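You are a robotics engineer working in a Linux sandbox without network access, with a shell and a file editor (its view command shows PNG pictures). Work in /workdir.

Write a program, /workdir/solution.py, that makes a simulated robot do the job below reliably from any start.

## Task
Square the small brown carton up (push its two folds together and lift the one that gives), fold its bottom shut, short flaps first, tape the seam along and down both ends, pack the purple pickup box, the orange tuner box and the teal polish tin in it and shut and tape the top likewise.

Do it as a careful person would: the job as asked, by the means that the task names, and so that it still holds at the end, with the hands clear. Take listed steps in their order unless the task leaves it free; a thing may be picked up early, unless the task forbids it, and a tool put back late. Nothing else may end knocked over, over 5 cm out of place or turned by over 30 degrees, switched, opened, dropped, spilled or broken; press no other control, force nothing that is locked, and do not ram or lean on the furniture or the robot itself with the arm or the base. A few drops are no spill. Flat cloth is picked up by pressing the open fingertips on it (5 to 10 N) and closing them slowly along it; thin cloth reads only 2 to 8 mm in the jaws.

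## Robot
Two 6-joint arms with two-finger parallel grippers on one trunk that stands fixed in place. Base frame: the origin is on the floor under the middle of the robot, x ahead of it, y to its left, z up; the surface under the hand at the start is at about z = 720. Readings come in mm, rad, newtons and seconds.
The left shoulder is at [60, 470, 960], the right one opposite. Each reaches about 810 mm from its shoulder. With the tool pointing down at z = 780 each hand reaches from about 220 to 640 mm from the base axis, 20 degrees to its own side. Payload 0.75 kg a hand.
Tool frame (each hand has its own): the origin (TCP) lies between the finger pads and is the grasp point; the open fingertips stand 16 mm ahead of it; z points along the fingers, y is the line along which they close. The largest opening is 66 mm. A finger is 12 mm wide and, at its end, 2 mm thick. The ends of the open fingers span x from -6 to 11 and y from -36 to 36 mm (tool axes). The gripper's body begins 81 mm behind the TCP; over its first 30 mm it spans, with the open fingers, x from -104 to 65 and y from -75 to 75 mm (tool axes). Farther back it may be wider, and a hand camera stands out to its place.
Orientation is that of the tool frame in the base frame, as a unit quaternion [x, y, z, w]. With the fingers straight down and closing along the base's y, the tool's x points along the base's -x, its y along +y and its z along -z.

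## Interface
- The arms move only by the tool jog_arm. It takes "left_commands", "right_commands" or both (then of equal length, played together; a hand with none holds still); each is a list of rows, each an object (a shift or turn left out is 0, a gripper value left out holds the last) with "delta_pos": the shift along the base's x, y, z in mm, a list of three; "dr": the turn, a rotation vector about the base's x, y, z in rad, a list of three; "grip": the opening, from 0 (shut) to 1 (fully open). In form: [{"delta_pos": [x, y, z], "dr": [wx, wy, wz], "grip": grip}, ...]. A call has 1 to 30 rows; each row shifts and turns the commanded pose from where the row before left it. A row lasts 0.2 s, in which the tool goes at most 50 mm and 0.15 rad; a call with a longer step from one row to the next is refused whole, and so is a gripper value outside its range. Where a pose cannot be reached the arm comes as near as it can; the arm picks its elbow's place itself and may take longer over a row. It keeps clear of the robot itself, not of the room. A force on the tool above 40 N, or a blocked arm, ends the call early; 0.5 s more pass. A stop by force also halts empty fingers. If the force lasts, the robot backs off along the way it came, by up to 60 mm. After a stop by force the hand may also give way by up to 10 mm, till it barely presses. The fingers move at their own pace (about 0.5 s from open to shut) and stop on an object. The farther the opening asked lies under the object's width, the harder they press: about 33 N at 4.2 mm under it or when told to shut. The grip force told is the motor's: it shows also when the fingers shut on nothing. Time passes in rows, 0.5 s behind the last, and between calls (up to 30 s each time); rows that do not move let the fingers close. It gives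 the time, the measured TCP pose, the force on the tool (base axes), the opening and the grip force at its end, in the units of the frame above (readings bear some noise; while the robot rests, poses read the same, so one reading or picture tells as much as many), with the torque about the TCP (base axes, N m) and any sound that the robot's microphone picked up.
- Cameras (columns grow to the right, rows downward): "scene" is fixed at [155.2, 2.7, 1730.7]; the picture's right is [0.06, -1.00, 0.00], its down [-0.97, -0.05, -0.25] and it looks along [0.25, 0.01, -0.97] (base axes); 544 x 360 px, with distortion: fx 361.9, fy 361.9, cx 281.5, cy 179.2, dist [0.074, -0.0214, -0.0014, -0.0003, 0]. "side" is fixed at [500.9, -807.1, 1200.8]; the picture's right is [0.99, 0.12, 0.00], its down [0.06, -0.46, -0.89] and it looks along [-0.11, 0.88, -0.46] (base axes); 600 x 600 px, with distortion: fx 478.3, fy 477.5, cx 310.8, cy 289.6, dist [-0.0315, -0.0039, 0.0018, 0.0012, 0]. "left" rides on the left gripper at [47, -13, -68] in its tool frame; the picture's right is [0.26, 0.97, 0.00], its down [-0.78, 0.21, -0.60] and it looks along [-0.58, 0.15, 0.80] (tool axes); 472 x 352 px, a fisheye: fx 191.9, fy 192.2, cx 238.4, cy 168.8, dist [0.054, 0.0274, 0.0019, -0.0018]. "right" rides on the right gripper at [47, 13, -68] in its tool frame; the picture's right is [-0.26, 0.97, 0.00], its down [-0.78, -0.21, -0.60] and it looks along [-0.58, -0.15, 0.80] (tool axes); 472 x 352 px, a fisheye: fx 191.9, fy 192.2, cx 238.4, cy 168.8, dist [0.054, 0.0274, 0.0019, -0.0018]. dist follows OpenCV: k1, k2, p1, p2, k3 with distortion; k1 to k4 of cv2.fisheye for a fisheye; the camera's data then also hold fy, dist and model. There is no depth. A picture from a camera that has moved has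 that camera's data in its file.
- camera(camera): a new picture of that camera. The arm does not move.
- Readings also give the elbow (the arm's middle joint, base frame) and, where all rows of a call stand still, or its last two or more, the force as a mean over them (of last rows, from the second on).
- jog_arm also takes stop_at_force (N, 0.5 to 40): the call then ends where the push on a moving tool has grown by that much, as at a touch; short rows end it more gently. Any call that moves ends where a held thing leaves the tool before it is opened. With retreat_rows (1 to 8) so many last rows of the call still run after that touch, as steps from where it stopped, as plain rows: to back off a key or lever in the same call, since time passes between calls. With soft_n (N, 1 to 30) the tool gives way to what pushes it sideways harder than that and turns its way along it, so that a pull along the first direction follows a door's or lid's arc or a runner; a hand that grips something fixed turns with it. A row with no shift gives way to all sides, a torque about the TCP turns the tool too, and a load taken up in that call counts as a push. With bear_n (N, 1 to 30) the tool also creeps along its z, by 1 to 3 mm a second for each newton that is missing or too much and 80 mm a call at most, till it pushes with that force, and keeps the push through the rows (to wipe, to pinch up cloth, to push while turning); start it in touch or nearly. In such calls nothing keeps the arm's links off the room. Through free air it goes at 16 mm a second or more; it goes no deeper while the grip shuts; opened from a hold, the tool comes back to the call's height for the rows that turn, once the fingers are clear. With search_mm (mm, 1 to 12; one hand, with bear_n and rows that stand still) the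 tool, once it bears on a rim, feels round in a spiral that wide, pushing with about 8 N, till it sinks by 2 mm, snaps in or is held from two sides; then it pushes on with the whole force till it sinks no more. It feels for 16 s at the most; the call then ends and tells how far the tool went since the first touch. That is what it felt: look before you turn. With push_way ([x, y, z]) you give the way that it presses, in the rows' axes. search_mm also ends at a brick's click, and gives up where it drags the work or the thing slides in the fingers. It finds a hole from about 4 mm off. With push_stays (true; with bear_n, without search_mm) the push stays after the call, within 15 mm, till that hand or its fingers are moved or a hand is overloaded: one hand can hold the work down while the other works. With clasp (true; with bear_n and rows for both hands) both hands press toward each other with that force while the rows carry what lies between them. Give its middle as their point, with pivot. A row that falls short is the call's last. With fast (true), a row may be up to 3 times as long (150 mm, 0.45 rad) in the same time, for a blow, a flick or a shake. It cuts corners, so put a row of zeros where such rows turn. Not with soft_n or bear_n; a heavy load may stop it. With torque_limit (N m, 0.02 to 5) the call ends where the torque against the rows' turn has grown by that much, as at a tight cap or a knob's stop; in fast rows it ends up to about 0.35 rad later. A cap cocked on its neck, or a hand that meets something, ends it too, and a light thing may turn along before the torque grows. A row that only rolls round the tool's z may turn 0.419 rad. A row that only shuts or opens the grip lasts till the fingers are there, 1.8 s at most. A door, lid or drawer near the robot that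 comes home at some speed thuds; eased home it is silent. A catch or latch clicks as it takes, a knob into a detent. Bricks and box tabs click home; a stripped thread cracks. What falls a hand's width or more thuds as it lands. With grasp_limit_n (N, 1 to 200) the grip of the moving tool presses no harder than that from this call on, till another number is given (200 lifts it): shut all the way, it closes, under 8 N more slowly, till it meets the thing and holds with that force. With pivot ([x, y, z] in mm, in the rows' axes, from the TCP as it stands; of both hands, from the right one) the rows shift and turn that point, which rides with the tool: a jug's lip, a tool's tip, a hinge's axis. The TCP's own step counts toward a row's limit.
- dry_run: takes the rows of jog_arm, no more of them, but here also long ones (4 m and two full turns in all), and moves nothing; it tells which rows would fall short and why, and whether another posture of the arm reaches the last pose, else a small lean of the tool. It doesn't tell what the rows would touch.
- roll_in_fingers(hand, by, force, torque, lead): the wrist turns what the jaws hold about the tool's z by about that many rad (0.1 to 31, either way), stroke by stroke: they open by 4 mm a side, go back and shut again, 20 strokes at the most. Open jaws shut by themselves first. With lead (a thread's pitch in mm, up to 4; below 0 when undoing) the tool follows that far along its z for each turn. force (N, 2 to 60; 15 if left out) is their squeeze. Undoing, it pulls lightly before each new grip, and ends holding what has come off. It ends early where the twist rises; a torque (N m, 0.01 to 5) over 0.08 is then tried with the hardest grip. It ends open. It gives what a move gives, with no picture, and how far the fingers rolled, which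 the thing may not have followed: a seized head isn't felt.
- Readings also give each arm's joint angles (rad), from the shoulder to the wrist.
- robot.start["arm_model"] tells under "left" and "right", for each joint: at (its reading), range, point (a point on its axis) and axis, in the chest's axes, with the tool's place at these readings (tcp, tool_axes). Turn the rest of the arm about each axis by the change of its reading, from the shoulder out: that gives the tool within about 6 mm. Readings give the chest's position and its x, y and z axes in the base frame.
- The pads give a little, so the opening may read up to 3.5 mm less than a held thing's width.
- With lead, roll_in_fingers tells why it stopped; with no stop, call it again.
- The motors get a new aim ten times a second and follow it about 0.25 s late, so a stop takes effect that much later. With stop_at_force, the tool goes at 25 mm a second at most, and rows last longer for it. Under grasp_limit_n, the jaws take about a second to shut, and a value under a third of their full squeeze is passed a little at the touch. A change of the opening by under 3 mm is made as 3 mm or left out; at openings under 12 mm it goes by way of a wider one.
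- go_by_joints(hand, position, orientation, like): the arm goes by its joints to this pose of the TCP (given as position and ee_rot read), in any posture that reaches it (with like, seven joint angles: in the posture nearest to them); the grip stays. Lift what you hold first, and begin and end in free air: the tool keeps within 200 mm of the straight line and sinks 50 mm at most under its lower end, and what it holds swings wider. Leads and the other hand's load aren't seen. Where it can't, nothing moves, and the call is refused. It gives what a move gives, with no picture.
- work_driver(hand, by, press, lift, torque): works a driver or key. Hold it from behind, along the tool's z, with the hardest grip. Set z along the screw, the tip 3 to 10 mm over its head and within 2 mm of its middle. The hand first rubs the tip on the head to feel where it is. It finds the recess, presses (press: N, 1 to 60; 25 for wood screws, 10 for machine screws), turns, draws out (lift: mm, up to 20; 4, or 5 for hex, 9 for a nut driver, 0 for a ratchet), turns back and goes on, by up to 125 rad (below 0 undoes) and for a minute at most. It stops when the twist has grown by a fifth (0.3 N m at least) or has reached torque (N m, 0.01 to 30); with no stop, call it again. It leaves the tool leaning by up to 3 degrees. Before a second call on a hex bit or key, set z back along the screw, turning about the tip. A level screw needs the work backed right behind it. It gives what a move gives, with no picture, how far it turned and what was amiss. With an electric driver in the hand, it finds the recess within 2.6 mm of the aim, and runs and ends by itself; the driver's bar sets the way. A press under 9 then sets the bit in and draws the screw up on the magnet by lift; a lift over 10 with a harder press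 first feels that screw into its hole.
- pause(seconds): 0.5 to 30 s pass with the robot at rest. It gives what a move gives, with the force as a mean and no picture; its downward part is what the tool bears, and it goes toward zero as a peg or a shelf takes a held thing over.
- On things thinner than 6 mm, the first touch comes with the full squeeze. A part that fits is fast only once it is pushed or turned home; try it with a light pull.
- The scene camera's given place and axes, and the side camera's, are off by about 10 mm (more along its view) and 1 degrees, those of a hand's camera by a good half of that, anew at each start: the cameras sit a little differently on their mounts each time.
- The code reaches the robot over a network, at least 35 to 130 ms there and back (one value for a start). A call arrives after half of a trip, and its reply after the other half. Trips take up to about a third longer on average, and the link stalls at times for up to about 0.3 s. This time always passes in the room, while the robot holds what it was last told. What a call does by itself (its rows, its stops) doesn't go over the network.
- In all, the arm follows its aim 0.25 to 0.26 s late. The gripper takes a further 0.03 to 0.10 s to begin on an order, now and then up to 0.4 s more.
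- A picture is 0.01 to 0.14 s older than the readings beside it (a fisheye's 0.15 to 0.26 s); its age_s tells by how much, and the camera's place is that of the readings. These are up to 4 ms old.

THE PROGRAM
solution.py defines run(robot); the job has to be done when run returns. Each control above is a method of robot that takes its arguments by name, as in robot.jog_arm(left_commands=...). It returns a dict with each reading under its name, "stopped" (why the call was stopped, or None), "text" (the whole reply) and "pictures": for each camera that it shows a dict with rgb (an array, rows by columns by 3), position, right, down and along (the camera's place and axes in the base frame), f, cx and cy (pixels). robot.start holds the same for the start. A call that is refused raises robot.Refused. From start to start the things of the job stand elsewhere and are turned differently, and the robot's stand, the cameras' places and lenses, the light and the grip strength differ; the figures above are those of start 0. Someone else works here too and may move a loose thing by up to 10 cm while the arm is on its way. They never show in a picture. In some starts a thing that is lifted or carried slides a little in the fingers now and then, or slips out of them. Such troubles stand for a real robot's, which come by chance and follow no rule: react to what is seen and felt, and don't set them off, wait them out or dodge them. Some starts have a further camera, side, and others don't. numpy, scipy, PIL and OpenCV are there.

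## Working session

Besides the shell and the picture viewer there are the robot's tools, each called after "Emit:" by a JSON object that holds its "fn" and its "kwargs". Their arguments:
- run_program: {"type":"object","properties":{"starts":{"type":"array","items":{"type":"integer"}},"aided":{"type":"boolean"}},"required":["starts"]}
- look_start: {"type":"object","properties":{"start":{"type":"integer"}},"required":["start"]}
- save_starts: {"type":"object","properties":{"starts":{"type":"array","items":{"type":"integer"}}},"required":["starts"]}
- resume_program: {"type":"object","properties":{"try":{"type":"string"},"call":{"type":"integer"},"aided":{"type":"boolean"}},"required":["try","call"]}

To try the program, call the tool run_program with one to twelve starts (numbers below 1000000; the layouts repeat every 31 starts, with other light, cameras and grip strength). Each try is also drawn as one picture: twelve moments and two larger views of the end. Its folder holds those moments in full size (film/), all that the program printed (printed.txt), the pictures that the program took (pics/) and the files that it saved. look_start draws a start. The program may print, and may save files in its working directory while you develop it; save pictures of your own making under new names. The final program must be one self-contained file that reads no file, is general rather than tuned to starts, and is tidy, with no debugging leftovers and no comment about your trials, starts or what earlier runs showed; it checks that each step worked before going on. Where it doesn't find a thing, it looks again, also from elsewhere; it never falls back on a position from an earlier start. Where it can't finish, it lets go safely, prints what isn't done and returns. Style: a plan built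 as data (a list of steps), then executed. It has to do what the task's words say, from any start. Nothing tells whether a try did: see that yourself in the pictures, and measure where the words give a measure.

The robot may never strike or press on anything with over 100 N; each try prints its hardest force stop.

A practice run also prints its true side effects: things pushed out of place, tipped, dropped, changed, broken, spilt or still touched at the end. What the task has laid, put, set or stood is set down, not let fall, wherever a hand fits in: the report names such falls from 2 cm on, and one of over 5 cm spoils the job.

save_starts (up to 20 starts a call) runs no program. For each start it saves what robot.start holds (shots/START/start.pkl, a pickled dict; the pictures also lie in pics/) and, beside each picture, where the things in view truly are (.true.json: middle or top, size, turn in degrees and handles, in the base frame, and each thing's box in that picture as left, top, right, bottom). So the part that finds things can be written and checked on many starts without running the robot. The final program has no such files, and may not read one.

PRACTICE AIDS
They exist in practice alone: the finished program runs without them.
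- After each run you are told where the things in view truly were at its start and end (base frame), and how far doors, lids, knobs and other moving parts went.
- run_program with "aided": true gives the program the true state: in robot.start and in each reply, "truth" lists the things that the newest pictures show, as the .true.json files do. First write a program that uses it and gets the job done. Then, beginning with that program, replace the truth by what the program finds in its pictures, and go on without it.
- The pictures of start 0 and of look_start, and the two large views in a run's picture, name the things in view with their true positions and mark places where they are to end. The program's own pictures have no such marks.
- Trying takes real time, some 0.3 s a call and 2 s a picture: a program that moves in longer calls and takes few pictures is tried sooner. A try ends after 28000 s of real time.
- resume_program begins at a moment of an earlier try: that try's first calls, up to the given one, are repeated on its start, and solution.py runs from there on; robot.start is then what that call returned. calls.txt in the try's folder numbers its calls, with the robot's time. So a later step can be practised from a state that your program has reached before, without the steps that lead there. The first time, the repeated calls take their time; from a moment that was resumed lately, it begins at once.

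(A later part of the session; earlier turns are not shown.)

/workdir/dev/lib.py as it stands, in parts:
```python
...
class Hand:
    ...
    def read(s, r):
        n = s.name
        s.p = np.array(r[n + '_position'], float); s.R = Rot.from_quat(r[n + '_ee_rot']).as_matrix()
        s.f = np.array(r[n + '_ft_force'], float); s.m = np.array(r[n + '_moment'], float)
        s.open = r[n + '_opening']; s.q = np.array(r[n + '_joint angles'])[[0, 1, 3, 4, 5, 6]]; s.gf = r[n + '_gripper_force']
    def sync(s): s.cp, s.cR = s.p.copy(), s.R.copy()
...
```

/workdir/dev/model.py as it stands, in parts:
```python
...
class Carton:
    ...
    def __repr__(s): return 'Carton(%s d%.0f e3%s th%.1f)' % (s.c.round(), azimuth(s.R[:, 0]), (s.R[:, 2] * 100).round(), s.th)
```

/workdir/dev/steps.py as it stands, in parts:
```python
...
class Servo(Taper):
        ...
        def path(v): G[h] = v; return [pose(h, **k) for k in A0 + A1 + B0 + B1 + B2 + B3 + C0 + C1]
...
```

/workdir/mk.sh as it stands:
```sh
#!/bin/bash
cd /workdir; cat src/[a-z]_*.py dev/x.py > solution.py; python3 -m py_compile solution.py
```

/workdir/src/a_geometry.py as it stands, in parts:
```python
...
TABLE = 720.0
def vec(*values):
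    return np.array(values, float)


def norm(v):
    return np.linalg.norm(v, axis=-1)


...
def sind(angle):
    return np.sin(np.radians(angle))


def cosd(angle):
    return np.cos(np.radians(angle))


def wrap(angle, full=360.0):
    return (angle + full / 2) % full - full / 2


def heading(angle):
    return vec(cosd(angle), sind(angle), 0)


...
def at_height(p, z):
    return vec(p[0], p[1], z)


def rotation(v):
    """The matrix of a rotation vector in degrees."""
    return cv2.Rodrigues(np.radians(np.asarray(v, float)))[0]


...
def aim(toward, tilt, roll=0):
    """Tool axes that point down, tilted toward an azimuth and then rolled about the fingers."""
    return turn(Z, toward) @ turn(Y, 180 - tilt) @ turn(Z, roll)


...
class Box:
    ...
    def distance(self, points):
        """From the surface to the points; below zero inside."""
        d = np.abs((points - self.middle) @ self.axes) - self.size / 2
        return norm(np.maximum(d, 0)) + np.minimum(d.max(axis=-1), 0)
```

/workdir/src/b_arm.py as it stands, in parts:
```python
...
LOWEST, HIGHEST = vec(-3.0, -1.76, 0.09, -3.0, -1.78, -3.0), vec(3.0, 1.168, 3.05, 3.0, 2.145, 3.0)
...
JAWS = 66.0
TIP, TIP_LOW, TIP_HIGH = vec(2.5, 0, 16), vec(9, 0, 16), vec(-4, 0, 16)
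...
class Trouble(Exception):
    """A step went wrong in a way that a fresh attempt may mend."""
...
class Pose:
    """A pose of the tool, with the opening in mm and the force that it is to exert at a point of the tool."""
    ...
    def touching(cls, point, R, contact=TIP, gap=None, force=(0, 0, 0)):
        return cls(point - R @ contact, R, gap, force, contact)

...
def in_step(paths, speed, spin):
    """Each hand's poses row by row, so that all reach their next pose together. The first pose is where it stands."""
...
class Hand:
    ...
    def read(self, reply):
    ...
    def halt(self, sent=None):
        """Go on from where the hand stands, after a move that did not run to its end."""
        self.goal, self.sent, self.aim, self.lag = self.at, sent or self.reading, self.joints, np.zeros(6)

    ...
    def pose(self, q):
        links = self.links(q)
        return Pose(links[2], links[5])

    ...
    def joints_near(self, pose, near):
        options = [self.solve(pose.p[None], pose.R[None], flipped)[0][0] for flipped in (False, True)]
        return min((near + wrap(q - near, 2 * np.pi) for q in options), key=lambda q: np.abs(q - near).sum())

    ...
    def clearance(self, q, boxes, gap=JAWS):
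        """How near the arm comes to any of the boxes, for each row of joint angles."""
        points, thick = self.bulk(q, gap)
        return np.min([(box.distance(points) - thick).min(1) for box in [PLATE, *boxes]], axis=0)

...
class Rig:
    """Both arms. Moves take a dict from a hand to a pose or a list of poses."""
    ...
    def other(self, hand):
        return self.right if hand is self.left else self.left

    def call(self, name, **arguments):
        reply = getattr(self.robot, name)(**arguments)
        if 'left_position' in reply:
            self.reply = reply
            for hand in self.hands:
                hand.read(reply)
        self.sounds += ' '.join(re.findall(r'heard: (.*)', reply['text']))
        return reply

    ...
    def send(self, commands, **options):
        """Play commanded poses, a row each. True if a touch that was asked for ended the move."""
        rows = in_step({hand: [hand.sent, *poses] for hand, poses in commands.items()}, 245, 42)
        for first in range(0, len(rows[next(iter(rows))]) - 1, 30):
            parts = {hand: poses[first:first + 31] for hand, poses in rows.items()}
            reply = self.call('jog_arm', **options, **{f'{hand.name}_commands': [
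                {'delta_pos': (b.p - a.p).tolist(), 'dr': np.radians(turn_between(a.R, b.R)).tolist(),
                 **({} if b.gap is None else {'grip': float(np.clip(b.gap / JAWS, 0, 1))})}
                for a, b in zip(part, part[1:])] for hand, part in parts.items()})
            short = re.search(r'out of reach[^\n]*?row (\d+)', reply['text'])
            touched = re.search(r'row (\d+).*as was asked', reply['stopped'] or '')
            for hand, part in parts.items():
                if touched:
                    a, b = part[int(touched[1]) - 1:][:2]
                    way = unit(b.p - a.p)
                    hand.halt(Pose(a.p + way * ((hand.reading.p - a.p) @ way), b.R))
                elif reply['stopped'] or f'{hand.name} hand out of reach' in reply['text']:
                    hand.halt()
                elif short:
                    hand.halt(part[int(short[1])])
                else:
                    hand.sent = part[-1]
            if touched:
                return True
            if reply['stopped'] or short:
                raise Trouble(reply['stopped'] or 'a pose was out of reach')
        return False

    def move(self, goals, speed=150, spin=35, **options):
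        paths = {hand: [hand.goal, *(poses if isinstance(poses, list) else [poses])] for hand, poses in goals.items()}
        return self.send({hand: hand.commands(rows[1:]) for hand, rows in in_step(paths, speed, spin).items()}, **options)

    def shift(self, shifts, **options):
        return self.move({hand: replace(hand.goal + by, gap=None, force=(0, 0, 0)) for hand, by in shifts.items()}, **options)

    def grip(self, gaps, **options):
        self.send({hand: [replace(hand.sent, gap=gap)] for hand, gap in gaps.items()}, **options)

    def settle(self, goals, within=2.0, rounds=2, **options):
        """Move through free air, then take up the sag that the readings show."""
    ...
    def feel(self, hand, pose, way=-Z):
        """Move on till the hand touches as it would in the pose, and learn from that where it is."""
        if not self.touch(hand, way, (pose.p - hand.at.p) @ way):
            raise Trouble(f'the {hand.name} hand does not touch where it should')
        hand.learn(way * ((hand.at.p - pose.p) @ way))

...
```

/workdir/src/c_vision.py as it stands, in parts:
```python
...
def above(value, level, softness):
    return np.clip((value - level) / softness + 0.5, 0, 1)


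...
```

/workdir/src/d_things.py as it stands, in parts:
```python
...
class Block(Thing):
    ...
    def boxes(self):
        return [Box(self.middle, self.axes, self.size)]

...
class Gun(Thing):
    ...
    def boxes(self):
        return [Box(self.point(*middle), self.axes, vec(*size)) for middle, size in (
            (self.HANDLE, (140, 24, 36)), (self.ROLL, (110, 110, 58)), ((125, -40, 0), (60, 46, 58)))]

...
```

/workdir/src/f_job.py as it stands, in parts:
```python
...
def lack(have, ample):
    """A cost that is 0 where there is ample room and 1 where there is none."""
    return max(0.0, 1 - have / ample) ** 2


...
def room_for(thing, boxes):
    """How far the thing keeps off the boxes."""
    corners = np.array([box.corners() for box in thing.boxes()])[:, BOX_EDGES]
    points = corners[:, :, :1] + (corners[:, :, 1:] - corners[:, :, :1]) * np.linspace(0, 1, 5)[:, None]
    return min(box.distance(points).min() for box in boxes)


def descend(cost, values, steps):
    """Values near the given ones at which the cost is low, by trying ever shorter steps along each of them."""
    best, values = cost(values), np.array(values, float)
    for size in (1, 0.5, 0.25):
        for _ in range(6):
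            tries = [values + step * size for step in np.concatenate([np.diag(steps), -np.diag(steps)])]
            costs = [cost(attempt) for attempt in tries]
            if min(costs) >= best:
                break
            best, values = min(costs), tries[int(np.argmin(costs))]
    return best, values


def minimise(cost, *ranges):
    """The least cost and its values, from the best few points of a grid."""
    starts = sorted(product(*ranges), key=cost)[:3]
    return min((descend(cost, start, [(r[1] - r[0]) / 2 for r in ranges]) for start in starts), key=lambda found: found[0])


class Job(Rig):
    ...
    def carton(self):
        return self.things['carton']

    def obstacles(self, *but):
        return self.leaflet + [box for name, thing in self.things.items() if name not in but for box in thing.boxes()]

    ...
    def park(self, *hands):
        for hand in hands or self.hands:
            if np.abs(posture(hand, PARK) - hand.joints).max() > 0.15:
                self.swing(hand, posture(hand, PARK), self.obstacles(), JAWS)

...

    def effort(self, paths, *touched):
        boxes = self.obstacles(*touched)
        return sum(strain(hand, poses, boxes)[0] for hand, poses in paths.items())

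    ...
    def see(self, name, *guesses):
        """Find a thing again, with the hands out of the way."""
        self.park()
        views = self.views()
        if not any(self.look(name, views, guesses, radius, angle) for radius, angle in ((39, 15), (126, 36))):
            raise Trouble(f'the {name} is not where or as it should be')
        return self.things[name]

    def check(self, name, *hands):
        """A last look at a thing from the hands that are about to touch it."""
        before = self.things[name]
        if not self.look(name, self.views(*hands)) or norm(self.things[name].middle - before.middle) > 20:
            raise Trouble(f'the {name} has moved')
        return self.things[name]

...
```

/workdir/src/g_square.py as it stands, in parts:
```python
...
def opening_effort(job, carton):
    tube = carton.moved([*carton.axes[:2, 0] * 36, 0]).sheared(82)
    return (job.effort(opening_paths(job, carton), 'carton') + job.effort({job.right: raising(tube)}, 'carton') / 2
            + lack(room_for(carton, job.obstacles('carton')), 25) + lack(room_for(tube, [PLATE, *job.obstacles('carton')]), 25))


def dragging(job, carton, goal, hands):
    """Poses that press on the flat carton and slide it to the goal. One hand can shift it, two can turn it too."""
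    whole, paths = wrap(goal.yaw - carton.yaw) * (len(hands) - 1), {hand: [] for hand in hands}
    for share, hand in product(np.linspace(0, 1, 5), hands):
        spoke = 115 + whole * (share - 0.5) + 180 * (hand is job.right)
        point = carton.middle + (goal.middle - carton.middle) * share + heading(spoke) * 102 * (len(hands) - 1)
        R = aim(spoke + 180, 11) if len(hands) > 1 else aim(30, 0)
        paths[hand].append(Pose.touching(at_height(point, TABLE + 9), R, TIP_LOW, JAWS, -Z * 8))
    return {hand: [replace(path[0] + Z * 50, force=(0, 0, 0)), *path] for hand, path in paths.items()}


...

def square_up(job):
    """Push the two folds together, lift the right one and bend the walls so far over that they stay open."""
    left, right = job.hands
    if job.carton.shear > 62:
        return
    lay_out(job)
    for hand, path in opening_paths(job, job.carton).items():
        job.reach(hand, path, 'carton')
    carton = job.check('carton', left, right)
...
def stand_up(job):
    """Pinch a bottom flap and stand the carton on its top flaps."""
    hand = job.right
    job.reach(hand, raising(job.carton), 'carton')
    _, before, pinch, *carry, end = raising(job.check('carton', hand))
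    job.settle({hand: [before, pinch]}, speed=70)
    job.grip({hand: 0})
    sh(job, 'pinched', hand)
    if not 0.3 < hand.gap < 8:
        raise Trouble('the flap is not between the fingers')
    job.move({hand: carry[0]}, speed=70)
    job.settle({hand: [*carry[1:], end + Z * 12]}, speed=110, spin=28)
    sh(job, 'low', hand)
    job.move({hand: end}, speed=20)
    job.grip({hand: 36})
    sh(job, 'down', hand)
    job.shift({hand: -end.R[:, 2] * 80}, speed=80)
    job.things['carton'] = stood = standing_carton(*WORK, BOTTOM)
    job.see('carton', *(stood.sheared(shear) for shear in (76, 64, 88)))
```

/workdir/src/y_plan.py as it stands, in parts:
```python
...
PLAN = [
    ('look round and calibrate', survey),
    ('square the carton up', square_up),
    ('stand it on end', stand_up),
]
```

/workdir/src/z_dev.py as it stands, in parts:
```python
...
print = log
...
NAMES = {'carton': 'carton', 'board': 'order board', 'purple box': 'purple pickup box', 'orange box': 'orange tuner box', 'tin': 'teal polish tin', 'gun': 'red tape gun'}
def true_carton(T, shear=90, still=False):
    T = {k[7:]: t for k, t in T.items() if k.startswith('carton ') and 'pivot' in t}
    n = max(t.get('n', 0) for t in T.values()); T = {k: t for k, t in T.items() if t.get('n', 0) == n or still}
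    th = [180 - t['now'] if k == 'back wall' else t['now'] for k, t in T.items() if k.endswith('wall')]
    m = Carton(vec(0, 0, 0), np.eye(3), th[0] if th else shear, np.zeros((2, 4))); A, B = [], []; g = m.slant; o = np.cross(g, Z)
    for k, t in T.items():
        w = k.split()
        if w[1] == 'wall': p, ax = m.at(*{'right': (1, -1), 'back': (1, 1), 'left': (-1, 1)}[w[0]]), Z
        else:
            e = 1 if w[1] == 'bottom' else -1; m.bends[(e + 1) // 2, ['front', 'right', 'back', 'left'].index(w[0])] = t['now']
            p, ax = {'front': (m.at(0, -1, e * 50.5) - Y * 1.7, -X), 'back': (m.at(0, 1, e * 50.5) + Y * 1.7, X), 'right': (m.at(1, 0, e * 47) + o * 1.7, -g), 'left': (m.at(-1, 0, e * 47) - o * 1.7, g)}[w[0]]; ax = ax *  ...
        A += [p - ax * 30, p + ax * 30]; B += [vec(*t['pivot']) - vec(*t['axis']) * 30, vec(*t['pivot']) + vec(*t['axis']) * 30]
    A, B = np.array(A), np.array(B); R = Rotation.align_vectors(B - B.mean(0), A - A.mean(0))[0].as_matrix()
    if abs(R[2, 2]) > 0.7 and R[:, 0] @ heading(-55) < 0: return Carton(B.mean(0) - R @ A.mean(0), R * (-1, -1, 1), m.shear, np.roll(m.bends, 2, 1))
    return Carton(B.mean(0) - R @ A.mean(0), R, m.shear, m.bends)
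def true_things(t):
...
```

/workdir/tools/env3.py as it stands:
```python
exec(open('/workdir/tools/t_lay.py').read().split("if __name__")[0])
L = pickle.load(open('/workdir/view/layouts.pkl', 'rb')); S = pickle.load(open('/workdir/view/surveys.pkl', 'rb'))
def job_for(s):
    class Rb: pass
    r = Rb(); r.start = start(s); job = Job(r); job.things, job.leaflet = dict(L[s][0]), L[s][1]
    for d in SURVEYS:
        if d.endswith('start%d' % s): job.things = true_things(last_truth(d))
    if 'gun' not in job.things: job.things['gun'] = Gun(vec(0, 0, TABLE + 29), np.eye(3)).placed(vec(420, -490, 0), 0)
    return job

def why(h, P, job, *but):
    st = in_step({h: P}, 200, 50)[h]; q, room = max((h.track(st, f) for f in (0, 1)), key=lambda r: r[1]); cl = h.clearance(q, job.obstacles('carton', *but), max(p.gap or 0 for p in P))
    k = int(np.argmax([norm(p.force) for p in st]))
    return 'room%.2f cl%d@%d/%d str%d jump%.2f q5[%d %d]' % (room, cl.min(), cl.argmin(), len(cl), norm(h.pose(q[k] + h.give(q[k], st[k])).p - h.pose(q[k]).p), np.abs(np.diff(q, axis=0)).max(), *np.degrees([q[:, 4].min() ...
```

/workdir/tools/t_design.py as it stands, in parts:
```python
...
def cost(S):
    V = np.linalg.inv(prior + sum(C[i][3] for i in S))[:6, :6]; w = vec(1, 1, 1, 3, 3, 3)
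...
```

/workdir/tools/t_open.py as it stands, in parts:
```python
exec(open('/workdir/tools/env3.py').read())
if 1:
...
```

```bash
cd /workdir; python3 - <<'E'
s=open('src/f_job.py').read()
s=s.replace("    best, values = cost(values), np.array(values, float)\n","    values = np.array(values, float)\n    best = cost(values)\n")
s=s.replace('''    def effort(self''','''    def grasp(self, hand, what, least, most, force=200):
        self.grip({hand: 0}, grasp_limit_n=force)
        if not least < hand.gap < most:
            raise Trouble(f'the {what} is not between the fingers')

    def effort(self''')
open('src/f_job.py','w').write(s)
s=open('src/g_square.py').read()
s=s.replace('''    job.grip({hand: 0})
    sh(job, 'pinched', hand)
    if not 0.3 < hand.gap < 8:
        raise Trouble('the flap is not between the fingers')
''','''    job.grasp(hand, 'flap', 0.3, 8)
    sh(job, 'pinched', hand)
''')
open('src/g_square.py','w').write(s)
s=open('src/z_dev.py').read()
s=s.replace("A, B = np.array(A), np.array(B); R =","A, B = np.array(A), np.array(B)\n    if np.linalg.svd(A - A.mean(0))[1][1] < 10: return true_carton(ALL, shear, True) if not still else m\n    R =")
s=s.replace("def true_carton(T, shear=90, still=False):\n","def true_carton(T, shear=90, still=False):\n    ALL = T\n")
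open('src/z_dev.py','w').write(s)
E
cat > tools/mock.py <<'E'
"""Kinematic smoke test of the whole plan, without vision: mock.py [-v] [-a step] starts..."""
exec(open('/workdir/tools/env3.py').read())
import traceback
V = '-v' in sys.argv
def log(*a):
    if V: print('   ', *a)
def sh(job, tag='', *h): log(tag)
class Mock:
    class Refused(Exception): pass
    def __init__(s, r):
        s.start = r; s.H = {n: Hand(n) for n in ('left', 'right')}; s.t = 0; s.n = 0; s.worst = (99, ''); s.what = ''
        for h in s.H.values(): h.read(r); h.cmd = h.pose(h.joints)
    def reply(s):
        s.n += 1; o = {'text': '', 'stopped': None, 'clock': s.t}
        for n, h in s.H.items(): o.update({n + '_position': h.cmd.p, n + '_ee_rot': Rotation.from_matrix(h.cmd.R).as_quat(), n + '_joint angles': np.insert(h.joints, 2, 0), n + '_ft_force': np.zeros(3), n + '_opening': h.gap})
        return o
    def jog_arm(s, **k):
        rows = {n: k[n + '_commands'] for n in s.H if n + '_commands' in k}
        for i in range(len(next(iter(rows.values())))):
            s.t += 0.2
            for n in rows:
                h, row = s.H[n], rows[n][i]; assert norm(vec(*row['delta_pos'])) <= 50 and norm(vec(*row['dr'])) <= 0.15 and len(rows[n]) <= 30
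                h.cmd = Pose(h.cmd.p + row['delta_pos'], rotation(np.degrees(row['dr'])) @ h.cmd.R); q = h.joints_near(h.cmd, h.joints)
                bad = norm(h.pose(q).p - h.cmd.p) > 1 or (q < LOWEST).any() or (q > HIGHEST).any()
                if bad or np.abs(q - h.joints).max() > 0.9: s.faults.add((s.what, n, 'LIMIT' if bad else 'jump', traceback.extract_stack()[-5].lineno))
                h.joints = q; h.gap = row.get('grip', h.gap / JAWS) * JAWS
            c = s.H['left'].clearance(s.H['left'].joints[None], s.H['right'].boxes(), s.H['left'].gap)[0]
            if c < 5: s.faults.add((s.what, 'hands/plate', int(c) // 10 * 10))
        s.t += 0.6; return s.reply()
    def pause(s, seconds): s.t += seconds; return s.reply()
    def go_by_joints(s, hand, position, orientation, like):
        h = s.H[hand]; h.joints = np.delete(like, 2); h.cmd = h.pose(h.joints); s.t += 3; return s.reply()
Job.views = lambda job, *h, **k: []
def look(job, name, views, guesses=(), *a, **k):
    if guesses: job.things[name] = guesses[0]
    return True
Job.look = look
def touch(job, hand, way, expected, *a, **k): job.shift({hand: way * expected}); hand.halt(); return True
Job.touch = touch
Job.grasp = lambda job, hand, what, least, most, force=200: job.grip({hand: (least + most) / 2})
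if os.path.exists('/workdir/tools/mock_x.py'): exec(open('/workdir/tools/mock_x.py').read())
for s in [int(a) for a in sys.argv[1:] if a.isdigit()] or range(31):
    job = job_for(s); job.robot = M = Mock(job.robot.start); M.faults = set(); job.gun_home = job.things['gun']; t0 = time.time(); ts = []
    try:
        job.park()
        for what, do, *a in PLAN[1:]:
            M.what = what[:14]; log('==', what); do(job, *a); ts.append(int(M.t))
    except Trouble as e: print(s, 'TROUBLE', what, e, [(f.name, f.lineno) for f in traceback.extract_tb(e.__traceback__)[1:4]])
    print(s, 't', ts, 'calls', M.n, 'cpu %d' % (time.time() - t0), sorted(M.faults, key=str))
E
python3 tools/mock.py -v 17 ; python3 tools/mock.py 0 2 3 21 30
```

```text
    == square the carton up
      best [ 441.2 -183.1  -88.8] 0.14 now 441.18
    slid to [ 330. -220.  726.] 129
    slid to [ 330. -220.  726.] 129
    slid to [ 330. -220.  726.] 129
    slid to [ 330. -220.  726.] 129
    slid to [ 330. -220.  726.] 129
    slid to [ 330. -220.  726.] 129
    slid to [ 330. -220.  726.] 129
    slid to [ 330. -220.  726.] 129
    slid to [ 330. -220.  726.] 129
    slid to [ 330. -220.  726.] 129
17 TROUBLE square the carton up the flat carton does not slide as it should [('square_up', 108), ('lay_out', 100)]
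17 t [] calls 82 cpu 7 []
0 t [90, 120] calls 50 cpu 6 [('square the car', 'hands/plate', -10), ('square the car', 'hands/plate', 0)]
2 TROUBLE square the carton up the flat carton does not slide as it should [('square_up', 108), ('lay_out', 100)]
2 t [] calls 82 cpu 8 []
3 TROUBLE square the carton up the flat carton does not slide as it should [('square_up', 108), ('lay_out', 100)]
3 t [] calls 82 cpu 7 []
21 TROUBLE square the carton up the flat carton does not slide as it should [('square_up', 108), ('lay_out', 100)]
21 t [] calls 82 cpu 6 []
30 t [106, 136] calls 54 cpu 7 [('square the car', 'hands/plate', -10), ('square the car', 'hands/plate', 0), ('square the car', 'left', 'LIMIT', 73)]
```

```bash
cd /workdir; python3 - <<'E'
s=open('src/g_square.py').read()
a=s.index('def dragging('); b=s.index('def square_up')
s=s[:a]+'''def dragging(job, carton, goal):
    """Poses that press on the flat carton and slide it to the goal. One hand can shift it; a turn takes two."""
    whole = wrap(goal.yaw - carton.yaw)
    off_axis = 116 - whole / 2 - carton.yaw
    reach = 1 / max(abs(cosd(off_axis)) / 155, abs(sind(off_axis)) / 102)
    spokes = {job.left: (0, reach, 12), job.right: (180, 100, 10)} if abs(whole) > 1 else {job.right: (94, 0, 0)}
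    paths = {hand: [] for hand in spokes}
    for share, (hand, (offset, radius, tilt)) in product(np.linspace(0, 1, 5), spokes.items()):
        spoke = 116 + offset + whole * (share - 0.5)
        point = carton.middle + (goal.middle - carton.middle) * share + heading(spoke) * radius
        paths[hand].append(Pose.touching(at_height(point, TABLE + 9), aim(spoke + 180, tilt), TIP_LOW, JAWS, -Z * 8))
    return {hand: [replace(path[0] + Z * 50, force=(0, 0, 0)), *path] for hand, path in paths.items()}


def drag(job, goal):
    paths = dragging(job, job.carton, goal)
    for hand, path in paths.items():
        job.reach(hand, path, 'carton')
    job.check('carton')
    job.settle({hand: path[0] + -Z * 36 for hand, path in paths.items()})
    for hand, path in paths.items():
        job.feel(hand, path[1])
    job.move({hand: path[1:] for hand, path in paths.items()}, speed=45, spin=14)
    sh(job, 'slid to %s %d' % (goal.middle.round(), goal.yaw), *paths)
    job.shift({hand: Z * 50 for hand in paths})
    job.see('carton', goal)


def lay_out(job):
    """Slide the flat carton to where both hands have room to square it up."""
    def placed(place, yaw):
        return job.carton.placed(vec(*place[:2], 0), yaw)

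    def turning_effort(place):
        room = min(room_for(placed(place, yaw + needed * share), job.obstacles('carton')) for share in np.linspace(0, 1, 7))
        return (job.effort(dragging(job, placed(place, yaw), placed(place, yaw + stroke)), 'carton') + lack(room, 20)
                + norm(place - job.carton.middle[:2]) / 400)

    least, best = minimise(lambda values: opening_effort(job, placed(values, values[2])),
                           range(385, 480, 30), range(-240, -90, 35), range(-100, -50, 15))
    log('  best', best, round(least, 2), 'now', round(opening_effort(job, job.carton), 2))
    for _ in range(14):
        yaw, needed = job.carton.yaw, wrap(best[2] - job.carton.yaw)
        stroke = np.clip(needed, -45, 45)
        if not job.carton.flat or opening_effort(job, job.carton) < least + 0.15:
            return
        if abs(needed) < 4:
            if norm(job.carton.middle[:2] - best[:2]) < 8:
                return
            drag(job, placed(best, yaw))
        elif needed == stroke and job.effort(dragging(job, job.carton, placed(best, best[2])), 'carton') < 0.6:
            drag(job, placed(best, best[2]))
        else:
            cost, hub = minimise(turning_effort, range(300, 440, 40), range(-220, -80, 40))
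            drag(job, placed(hub, yaw + stroke * (turning_effort(job.carton.middle[:2]) < cost + 0.3)))
    raise Trouble('the flat carton does not slide as it should')


'''+s[b:]
open('src/g_square.py','w').write(s)
s=open('tools/mock.py').read()
s=s.replace("s.faults.add((s.what, 'hands/plate', int(c) // 10 * 10))","s.faults.add((s.what, 'hands/plate', int(c) // 10 * 10, s.line()))").replace("traceback.extract_stack()[-5].lineno","s.line()")
s=s.replace("    def reply(s):","    def line(s): return [f.lineno for f in traceback.extract_stack() if re.search('/src/[g-y]', f.filename)][-1:]\n    def reply(s):")
open('tools/mock.py','w').write(s)
E
python3 tools/mock.py -v 17 ; python3 tools/mock.py 0 2 3 21 30; sed -n 128,135p src/g_square.py
```

```text
    == square the carton up
      best [ 441.2 -183.1  -88.8] 0.14 now 441.18
    slid to [ 400. -140.  726.] 129
            job.move(job.both([squeezing(fold, way, 2, 2, push)]), speed=20)
            off = right.at.p - right.goal.p
            sh(job, 'ramp', left, right)
            right.learn(way * (off @ way))
            right.sag = right.sag - Z * np.clip(off[2] / 2, -2, 2)
    for part in (OPENING[:2], OPENING[2:5], OPENING[5:14], OPENING[14:]):
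        job.move(job.both([squeezing(fold, way, angle, angle, push) for angle, push in [(start, 0)] * (not carton.flat) + part if angle >= start]), speed=40)
        sh(job, 'th%d' % part[-1][0], left, right)Traceback (most recent call last):
  File "/workdir/tools/mock.py", line 48, in <module>
    M.what = what[:14]; log('==', what); do(job, *a); ts.append(int(M.t))
                                         ~~^^^^^^^^^
  File "/workdir/src/g_square.py", line 114, in square_up
    lay_out(job)
    ~~~~~~~^^^^^
  File "/workdir/src/g_square.py", line 105, in lay_out
    drag(job, placed(hub, yaw + stroke * (turning_effort(job.carton.middle[:2]) < cost + 0.3)))
    ~~~~^^^^^^^^^^^^^^^^^^^^^^^^^^^^^^^^^^^^^^^^^^^^^^^^^^^^^^^^^^^^^^^^^^^^^^^^^^^^^^^^^^^^^^^
  File "/workdir/src/g_square.py", line 73, in drag
    job.move({hand: path[1:] for hand, path in paths.items()}, speed=45, spin=14)
    ~~~~~~~~^^^^^^^^^^^^^^^^^^^^^^^^^^^^^^^^^^^^^^^^^^^^^^^^^^^^^^^^^^^^^^^^^^^^^
  File "/workdir/src/b_arm.py", line 241, in move
    return self.send({hand: hand.commands(rows[1:]) for hand, rows in in_step(paths, speed, spin).items()}, **options)
           ~~~~~~~~~^^^^^^^^^^^^^^^^^^^^^^^^^^^^^^^^^^^^^^^^^^^^^^^^^^^^^^^^^^^^^^^^^^^^^^^^^^^^^^^^^^^^^^^^^^^^^^^^^^
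  File "/workdir/src/b_arm.py", line 216, in send
    reply = self.call('jog_arm', **options, **{f'{hand.name}_commands': [
        {'delta_pos': (b.p - a.p).tolist(), 'dr': np.radians(turn_between(a.R, b.R)).tolist(),
         **({} if b.gap is None else {'grip': float(np.clip(b.gap / JAWS, 0, 1))})}
        for a, b in zip(part, part[1:])] for hand, part in parts.items()})
  File "/workdir/src/b_arm.py", line 200, in call
    reply = getattr(self.robot, name)(**arguments)
  File "/workdir/tools/mock.py", line 29, in jog_arm
    if c < 5: s.faults.add((s.what, 'hands/plate', int(c) // 10 * 10, s.line()))
              ~~~~~~~~~~~~^^^^^^^^^^^^^^^^^^^^^^^^^^^^^^^^^^^^^^^^^^^^^^^^^^^^^^
TypeError: unhashable type: 'list'
Traceback (most recent call last):
  File "/workdir/tools/mock.py", line 48, in <module>
    M.what = what[:14]; log('==', what); do(job, *a); ts.append(int(M.t))
                                         ~~^^^^^^^^^
  File "/workdir/src/g_square.py", line 134, in square_up
    job.move(job.both([squeezing(fold, way, angle, angle, push) for angle, push in [(start, 0)] * (not carton.flat) + part if angle >= start]), speed=40)
    ~~~~~~~~^^^^^^^^^^^^^^^^^^^^^^^^^^^^^^^^^^^^^^^^^^^^^^^^^^^^^^^^^^^^^^^^^^^^^^^^^^^^^^^^^^^^^^^^^^^^^^^^^^^^^^^^^^^^^^^^^^^^^^^^^^^^^^^^^^^^^^^^^^^^^
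  File "/workdir/src/b_arm.py", line 241, in move
    return self.send({hand: hand.commands(rows[1:]) for hand, rows in in_step(paths, speed, spin).items()}, **options)
           ~~~~~~~~~^^^^^^^^^^^^^^^^^^^^^^^^^^^^^^^^^^^^^^^^^^^^^^^^^^^^^^^^^^^^^^^^^^^^^^^^^^^^^^^^^^^^^^^^^^^^^^^^^^
  File "/workdir/src/b_arm.py", line 216, in send
    reply = self.call('jog_arm', **options, **{f'{hand.name}_commands': [
  File "/workdir/src/b_arm.py", line 200, in call
    reply = getattr(self.robot, name)(**arguments)
  File "/workdir/tools/mock.py", line 29, in jog_arm
    if c < 5: s.faults.add((s.what, 'hands/plate', int(c) // 10 * 10, s.line()))
              ~~~~~~~~~~~~^^^^^^^^^^^^^^^^^^^^^^^^^^^^^^^^^^^^^^^^^^^^^^^^^^^^^^
TypeError: unhashable type: 'list'
```

```bash
cd /workdir; python3 - <<'E'
s=open('src/f_job.py').read()
s=s.replace('''    """How far the thing keeps off the boxes."""''','''    """How far the thing keeps off the boxes, seen from above."""''')
s=s.replace("    return min(box.distance(points).min() for box in boxes)","    return min(replace(box, size=box.size + Z * 400).distance(points).min() for box in boxes)")
open('src/f_job.py','w').write(s)
s=open('tools/mock.py').read()
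s=s.replace("f.filename)][-1:]","f.filename)][-1:].__repr__()")
a=s.index("            c = s.H['left'].clearance"); b=s.index("        s.t += 0.6")
s=s[:a]+s[b:]
s=s.replace("Job.views = ","""_move = Rig.move
def move(job, goals, speed=150, spin=35, **o):
    rows = in_step({h: [h.goal, *(p if isinstance(p, list) else [p])] for h, p in goals.items()}, 150, 35); q = {h: h.joints for h in job.hands}; M = job.robot
    for i in range(len(next(iter(rows.values())))):
        for h in rows: q[h] = h.joints_near(rows[h][i], q[h])
        for h in rows:
            gap = rows[h][i].gap if rows[h][i].gap is not None else h.gap
            for k, boxes in (('plate', []), ('hands', job.other(h).boxes(q[job.other(h)])[2:]), ('things', job.obstacles('carton', 'board', *getattr(job, 'exempt', ())))):
                c = h.clearance(q[h][None], boxes, gap)[0]
                if c < 3: key = (M.what, h.name[0], k, M.line()); M.near[key] = min(M.near.get(key, 9), int(c)); break
    return _move(job, goals, speed, spin, **o)
Rig.move = move
Job.views = """).replace("M.faults = set();","M.faults = set(); M.near = {};").replace("sorted(M.faults, key=str))","*sorted(M.faults, key=str), *['%s:%d' % (' '.join(k), v) for k, v in M.near.items()])")
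open('tools/mock.py','w').write(s)
E
python3 tools/mock.py -v 17 | grep -v "ramp\|th[0-9]"; python3 tools/mock.py 0 2 3 21 30
```

```text
    == square the carton up
      best [ 441.2 -183.1  -88.8] 0.14 now 441.2
    slid to [ 400. -140.  726.] 129
    slid to [ 400. -140.  726.] 174
    slid to [ 370. -165.  726.] 174
    slid to [ 370. -165.  726.] -140
    slid to [ 380. -170.  726.] -140
    slid to [ 380. -170.  726.] -95
    slid to [ 441. -183.  726.] -88
    down [ 0.  0. -0.] [ 0.  0. -0.]
    == stand it on end
    pinched
    low
    down
17 t [253, 283] calls 112 cpu 22 square the car r things [128]:-18 square the car r things [134]:-18
0 t [90, 120] calls 50 cpu 7 square the car r things [128]:-5 square the car r things [134]:-5
2 t [139, 168] calls 69 cpu 12
3 t [138, 167] calls 71 cpu 11 square the car r things [128]:-10 square the car r things [134]:-10
21 t [123, 153] calls 63 cpu 8 square the car r things [121]:1 square the car r things [124]:-1 square the car r things [125]:-1 square the car r things [128]:-7 square the car r things [134]:-7 square the car l things [134]:0 square the car l things [138]:0 square the car l things [139]:2
30 t [105, 134] calls 53 cpu 8 square the car r things [128]:-18 square the car r things [134]:-18
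```

```bash
cd /workdir; cat > tools/mock_x.py <<'E'
_commands = Hand.commands
def commands(h, goals):
    out = _commands(h, [replace(g, force=(0, 0, 0)) for g in goals]); h.goal = goals[-1]; return out
Hand.commands = commands
FRICTION = FRICTION * 0
E
python3 tools/mock.py 0 30; ./mk.sh
```

```text
0 t [83, 109] calls 42 cpu 7
30 t [98, 124] calls 45 cpu 9
```

Emit:
{"fn": "run_program", "kwargs": {"starts": [0,17,21,30], "aided": true}}

```text
start 0: the program ran to its end; ended at 222 s after 97 calls; force stops 0; side effects: none; picture: runs/065_start0/film.png
truly, at the start (base frame, mm): small brown carton middle [357.0, -93.0, 722.0], turned -82.0 degrees; purple pickup box middle [366.0, 298.0, 749.0], turned 46.0 degrees; small brown carton inside top [313.0, -99.0, 793.0], turned -82.0 degrees; orange tuner box middle [431.0, 228.0, 751.0], turned 39.0 degrees; teal polish tin middle [496.0, 158.0, 754.0], turned 43.0 degrees; small brown carton left wall middle [352.0, -58.0, 728.0], turned to 2.0 degrees (shut 90.0, open 0.0); order board middle [431.0, 228.0, 724.0], turned 43.0 degrees; small brown carton left bottom flap middle [270.0, -70.0, 728.0], turned to 0.0 degrees (shut 90.0, open 0.0); small brown carton front bottom flap middle [271.0, -105.0, 722.0], turned to 0.0 degrees (shut 90.0, open 0.0); small brown carton left top flap middle [433.0, -46.0, 728.0], turned to 0.0 degrees (shut 90.0, open 0.0); small brown carton front top flap middle [442.0, -80.0, 722.0], turned to 0.0 degrees (shut 90.0, open 0.0); small brown carton back wall middle [377.0, -231.0, 731.0], turned to 178.0 degrees (shut 90.0, open 0.0); small brown carton back bottom flap middle [291.0, -243.0, 731.0], turned to 0.0 degrees (shut 90.0, open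 0.0); small brown carton back top flap middle [462.0, -219.0, 731.0], turned to 0.0 degrees (shut 90.0, open 0.0); small brown carton right wall middle [382.0, -266.0, 724.0], turned to 2.0 degrees (shut 90.0, open 0.0); small brown carton right bottom flap middle [300.0, -278.0, 724.0], turned to -0.0 degrees (shut 90.0, open 0.0)
truly, at the end (base frame, mm): small brown carton middle [429.0, 33.0, 722.0], turned -100.0 degrees; purple pickup box middle [365.0, 318.0, 749.0], turned 58.0 degrees; small brown carton inside top [385.0, 41.0, 793.0], turned -100.0 degrees; orange tuner box middle [443.0, 264.0, 751.0], turned 51.0 degrees; teal polish tin middle [521.0, 210.0, 754.0], turned 55.0 degrees; red tape gun middle [378.0, -535.0, 749.0], turned -15.0 degrees
truly, parts that move: small brown carton left wall turns from 90 (shut) to 0 (open) degrees: 2 at the start, 2 to 2 on the way, 2 at the end; small brown carton left bottom flap turns from 90 (shut) to 0 (open) degrees: 0 at the start, 0 to 0 on the way, 0 at the end; small brown carton front bottom flap turns from 90 (shut) to 0 (open) degrees: 0 at the start, 0 to 0.3 on the way, 0.3 at the end; small brown carton left top flap turns from 90 (shut) to 0 (open) degrees: 0 at the start, 0 to 0.4 on the way, 0.3 at the end; small brown carton front top flap turns from 90 (shut) to 0 (open) degrees: 0 at the start, 0 to 0.1 on the way, 0.1 at the end; small brown carton back wall turns from 90 (shut) to 0 (open) degrees: 178 at the start, 178 to 178 on the way, 178 at the end; small brown carton back bottom flap turns from 90 (shut) to 0 (open) degrees: 0 at the start, 0 to 0.1 on the way, 0.1 at the end; small brown carton back top flap turns from 90 (shut) to 0 (open) degrees: 0 at the start, 0 to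 0.1 on the way, 0.1 at the end

start 17: the program ran to its end; ended at 423 s after 228 calls; force stops 0; side effects: none; picture: runs/065_start17/film.png
truly, at the start (base frame, mm): small brown carton middle [397.0, -205.0, 722.0], turned 129.0 degrees; purple pickup box middle [298.0, 127.0, 749.0], turned 118.0 degrees; small brown carton inside top [432.0, -177.0, 793.0], turned 129.0 degrees; orange tuner box middle [385.0, 166.0, 751.0], turned 111.0 degrees; teal polish tin middle [471.0, 206.0, 754.0], turned 115.0 degrees; small brown carton left wall middle [419.0, -232.0, 728.0], turned to 2.0 degrees (shut 90.0, open 0.0); small brown carton left top flap middle [356.0, -284.0, 728.0], turned to 0.0 degrees (shut 90.0, open 0.0); small brown carton left bottom flap middle [483.0, -180.0, 728.0], turned to 0.0 degrees (shut 90.0, open 0.0); small brown carton front top flap middle [330.0, -260.0, 722.0], turned to 0.0 degrees (shut 90.0, open 0.0); small brown carton front bottom flap middle [464.0, -150.0, 722.0], turned to 0.0 degrees (shut 90.0, open 0.0); small brown carton back wall middle [308.0, -97.0, 731.0], turned to 178.0 degrees (shut 90.0, open 0.0); small brown carton back top flap middle [242.0, -152.0, 731.0], turned to 0.0 degrees (shut 90.0, open 0.0); small brown carton back bottom flap middle [375.0, -42.0, 731.0], turned to 0.0 degrees (shut 90.0, open 0.0); order board middle [385.0, 166.0, 724.0], turned 115.0 degrees; carton leaflet middle [700.0, -121.0, 853.0], turned -99.0 degrees; small brown carton right top flap middle [222.0, -122.0, 724.0], turned to -0.0 degrees (shut 90.0, open 0.0)
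truly, at the end (base frame, mm): small brown carton middle [431.0, -200.0, 722.0], turned 130.0 degrees; purple pickup box middle [298.0, 127.0, 749.0], turned 118.0 degrees; small brown carton inside top [465.0, -171.0, 793.0], turned 130.0 degrees; orange tuner box middle [385.0, 166.0, 751.0], turned 111.0 degrees; teal polish tin middle [471.0, 206.0, 754.0], turned 115.0 degrees; red tape gun middle [375.0, -549.0, 749.0], turned 20.0 degrees
truly, parts that move: small brown carton left wall turns from 90 (shut) to 0 (open) degrees: 2 at the start, 2 to 2 on the way, 2 at the end; small brown carton left top flap turns from 90 (shut) to 0 (open) degrees: 0 at the start, 0 to 0 on the way, 0 at the end; small brown carton left bottom flap turns from 90 (shut) to 0 (open) degrees: 0 at the start, 0 to 0 on the way, 0 at the end; small brown carton front top flap turns from 90 (shut) to 0 (open) degrees: 0 at the start, 0 to 0 on the way, 0 at the end; small brown carton front bottom flap turns from 90 (shut) to 0 (open) degrees: 0 at the start, 0 to 0 on the way, 0 at the end; small brown carton back wall turns from 90 (shut) to 0 (open) degrees: 178 at the start, 178 to 178 on the way, 178 at the end; small brown carton back top flap turns from 90 (shut) to 0 (open) degrees: 0 at the start, 0 to 0 on the way, 0 at the end; small brown carton back bottom flap turns from 90 (shut) to 0 (open) degrees: 0 at the start, 0 to 0 on the way, -0 at the end

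start 21: the program ran to its end; ended at 280 s after 131 calls; force stops 0; side effects: none; picture: runs/065_start21/film.png
truly, at the start (base frame, mm): small brown carton middle [484.0, -162.0, 722.0], turned -87.0 degrees; purple pickup box middle [401.0, 253.0, 749.0], turned 5.0 degrees; small brown carton inside top [440.0, -164.0, 793.0], turned -87.0 degrees; orange tuner box middle [404.0, 158.0, 751.0], turned -2.0 degrees; teal polish tin middle [406.0, 63.0, 754.0], turned 2.0 degrees; small brown carton front bottom flap middle [398.0, -166.0, 722.0], turned to 0.0 degrees (shut 90.0, open 0.0); small brown carton left bottom flap middle [400.0, -131.0, 728.0], turned to 0.0 degrees (shut 90.0, open 0.0); small brown carton left wall middle [482.0, -126.0, 728.0], turned to 2.0 degrees (shut 90.0, open 0.0); small brown carton back bottom flap middle [405.0, -306.0, 731.0], turned to 0.0 degrees (shut 90.0, open 0.0); small brown carton back wall middle [491.0, -301.0, 731.0], turned to 178.0 degrees (shut 90.0, open 0.0); order board middle [404.0, 158.0, 724.0], turned 2.0 degrees; small brown carton left top flap middle [565.0, -122.0, 728.0], turned to 0.0 degrees (shut 90.0, open 0.0); small brown carton front top flap middle [570.0, -157.0, 722.0], turned to 0.0 degrees (shut 90.0, open 0.0); small brown carton back top flap middle [578.0, -297.0, 731.0], turned to 0.0 degrees (shut 90.0, open 0.0); red tape gun middle [505.0, -500.0, 749.0], turned -16.0 degrees; carton leaflet middle [827.0, -132.0, 853.0], turned -94.0 degrees
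truly, at the end (base frame, mm): small brown carton middle [461.0, -70.0, 841.0], turned 137.0 degrees; purple pickup box middle [401.0, 253.0, 749.0], turned 5.0 degrees; small brown carton inside top [412.0, -123.0, 886.0], turned 137.0 degrees; orange tuner box middle [404.0, 158.0, 751.0], turned -2.0 degrees; teal polish tin middle [406.0, 63.0, 754.0], turned 2.0 degrees; red tape gun middle [505.0, -500.0, 749.0], turned -16.0 degrees; small brown carton back bottom flap middle [340.0, -148.0, 928.0], turned to 0.0 degrees (shut 90.0, open 0.0)
truly, parts that move: small brown carton front bottom flap turns from 90 (shut) to 0 (open) degrees: 0 at the start, -0.1 to 0.1 on the way, 0.1 at the end; small brown carton left bottom flap turns from 90 (shut) to 0 (open) degrees: 0 at the start, 0 to 0.5 on the way, 0.4 at the end; small brown carton left wall turns from 90 (shut) to 0 (open) degrees: 2 at the start, 2 to 135 on the way, 75.6 at the end; small brown carton back bottom flap turns from 90 (shut) to 0 (open) degrees: 0 at the start, 0 to 0 on the way, 0 at the end; small brown carton back wall turns from 90 (shut) to 0 (open) degrees: 178 at the start, 45 to 178 on the way, 104.4 at the end; small brown carton left top flap turns from 90 (shut) to 0 (open) degrees: 0 at the start, 0 to 0 on the way, 0 at the end; small brown carton front top flap turns from 90 (shut) to 0 (open) degrees: 0 at the start, 0 to 4.2 on the way, 1.3 at the end; small brown carton back top flap turns from 90 (shut) to 0 (open) degrees: 0 at the start, 0 to 0.5 on the way, 0.5 at the end

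start 30: the program ran to its end; ended at 256 s after 119 calls; force stops 0; side effects: none; picture: runs/065_start30/film.png
truly, at the start (base frame, mm): small brown carton middle [362.0, -124.0, 722.0], turned -121.0 degrees; purple pickup box middle [289.0, 128.0, 749.0], turned 138.0 degrees; small brown carton inside top [324.0, -101.0, 793.0], turned -121.0 degrees; orange tuner box middle [356.0, 195.0, 751.0], turned 131.0 degrees; teal polish tin middle [423.0, 263.0, 754.0], turned 135.0 degrees; order board middle [356.0, 195.0, 724.0], turned 135.0 degrees; small brown carton left wall middle [380.0, -94.0, 728.0], turned to 2.0 degrees (shut 90.0, open 0.0); small brown carton left bottom flap middle [310.0, -51.0, 728.0], turned to 0.0 degrees (shut 90.0, open 0.0); small brown carton front bottom flap middle [288.0, -79.0, 722.0], turned to 0.0 degrees (shut 90.0, open 0.0); small brown carton back wall middle [289.0, -244.0, 731.0], turned to 178.0 degrees (shut 90.0, open 0.0); small brown carton left top flap middle [450.0, -137.0, 728.0], turned to 0.0 degrees (shut 90.0, open 0.0); small brown carton front top flap middle [435.0, -169.0, 722.0], turned to 0.0 degrees (shut 90.0, open 0.0); small brown carton back bottom flap middle [215.0, -199.0, 731.0], turned to 0.0 degrees (shut 90.0, open 0.0); small brown carton back top flap middle [362.0, -289.0, 731.0], turned to 0.0 degrees (shut 90.0, open 0.0); small brown carton right wall middle [270.0, -274.0, 724.0], turned to 2.0 degrees (shut 90.0, open 0.0); small brown carton right top flap middle [341.0, -317.0, 724.0], turned to -0.0 degrees (shut 90.0, open 0.0)
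truly, at the end (base frame, mm): small brown carton middle [462.0, -58.0, 841.0], turned 142.0 degrees; purple pickup box middle [289.0, 128.0, 749.0], turned 138.0 degrees; small brown carton inside top [418.0, -114.0, 886.0], turned 142.0 degrees; orange tuner box middle [356.0, 195.0, 751.0], turned 131.0 degrees; teal polish tin middle [423.0, 263.0, 754.0], turned 135.0 degrees; red tape gun middle [367.0, -477.0, 749.0], turned 2.0 degrees; small brown carton back bottom flap middle [348.0, -146.0, 928.0], turned to 0.0 degrees (shut 90.0, open 0.0)
truly, parts that move: small brown carton left wall turns from 90 (shut) to 0 (open) degrees: 2 at the start, 2 to 135 on the way, 75.5 at the end; small brown carton left bottom flap turns from 90 (shut) to 0 (open) degrees: 0 at the start, 0 to 0.4 on the way, 0.4 at the end; small brown carton front bottom flap turns from 90 (shut) to 0 (open) degrees: 0 at the start, 0 to 0.5 on the way, 0.5 at the end; small brown carton back wall turns from 90 (shut) to 0 (open) degrees: 178 at the start, 45 to 178 on the way, 104.5 at the end; small brown carton left top flap turns from 90 (shut) to 0 (open) degrees: 0 at the start, 0 to 0 on the way, 0 at the end; small brown carton front top flap turns from 90 (shut) to 0 (open) degrees: 0 at the start, 0 to 1.3 on the way, 1.3 at the end; small brown carton back bottom flap turns from 90 (shut) to 0 (open) degrees: 0 at the start, 0 to 0 on the way, 0 at the end; small brown carton back top flap turns from 90 (shut) to 0 (open) degrees: 0 at the start, 0 to 0.6 on the way, 0.6 at the end
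```

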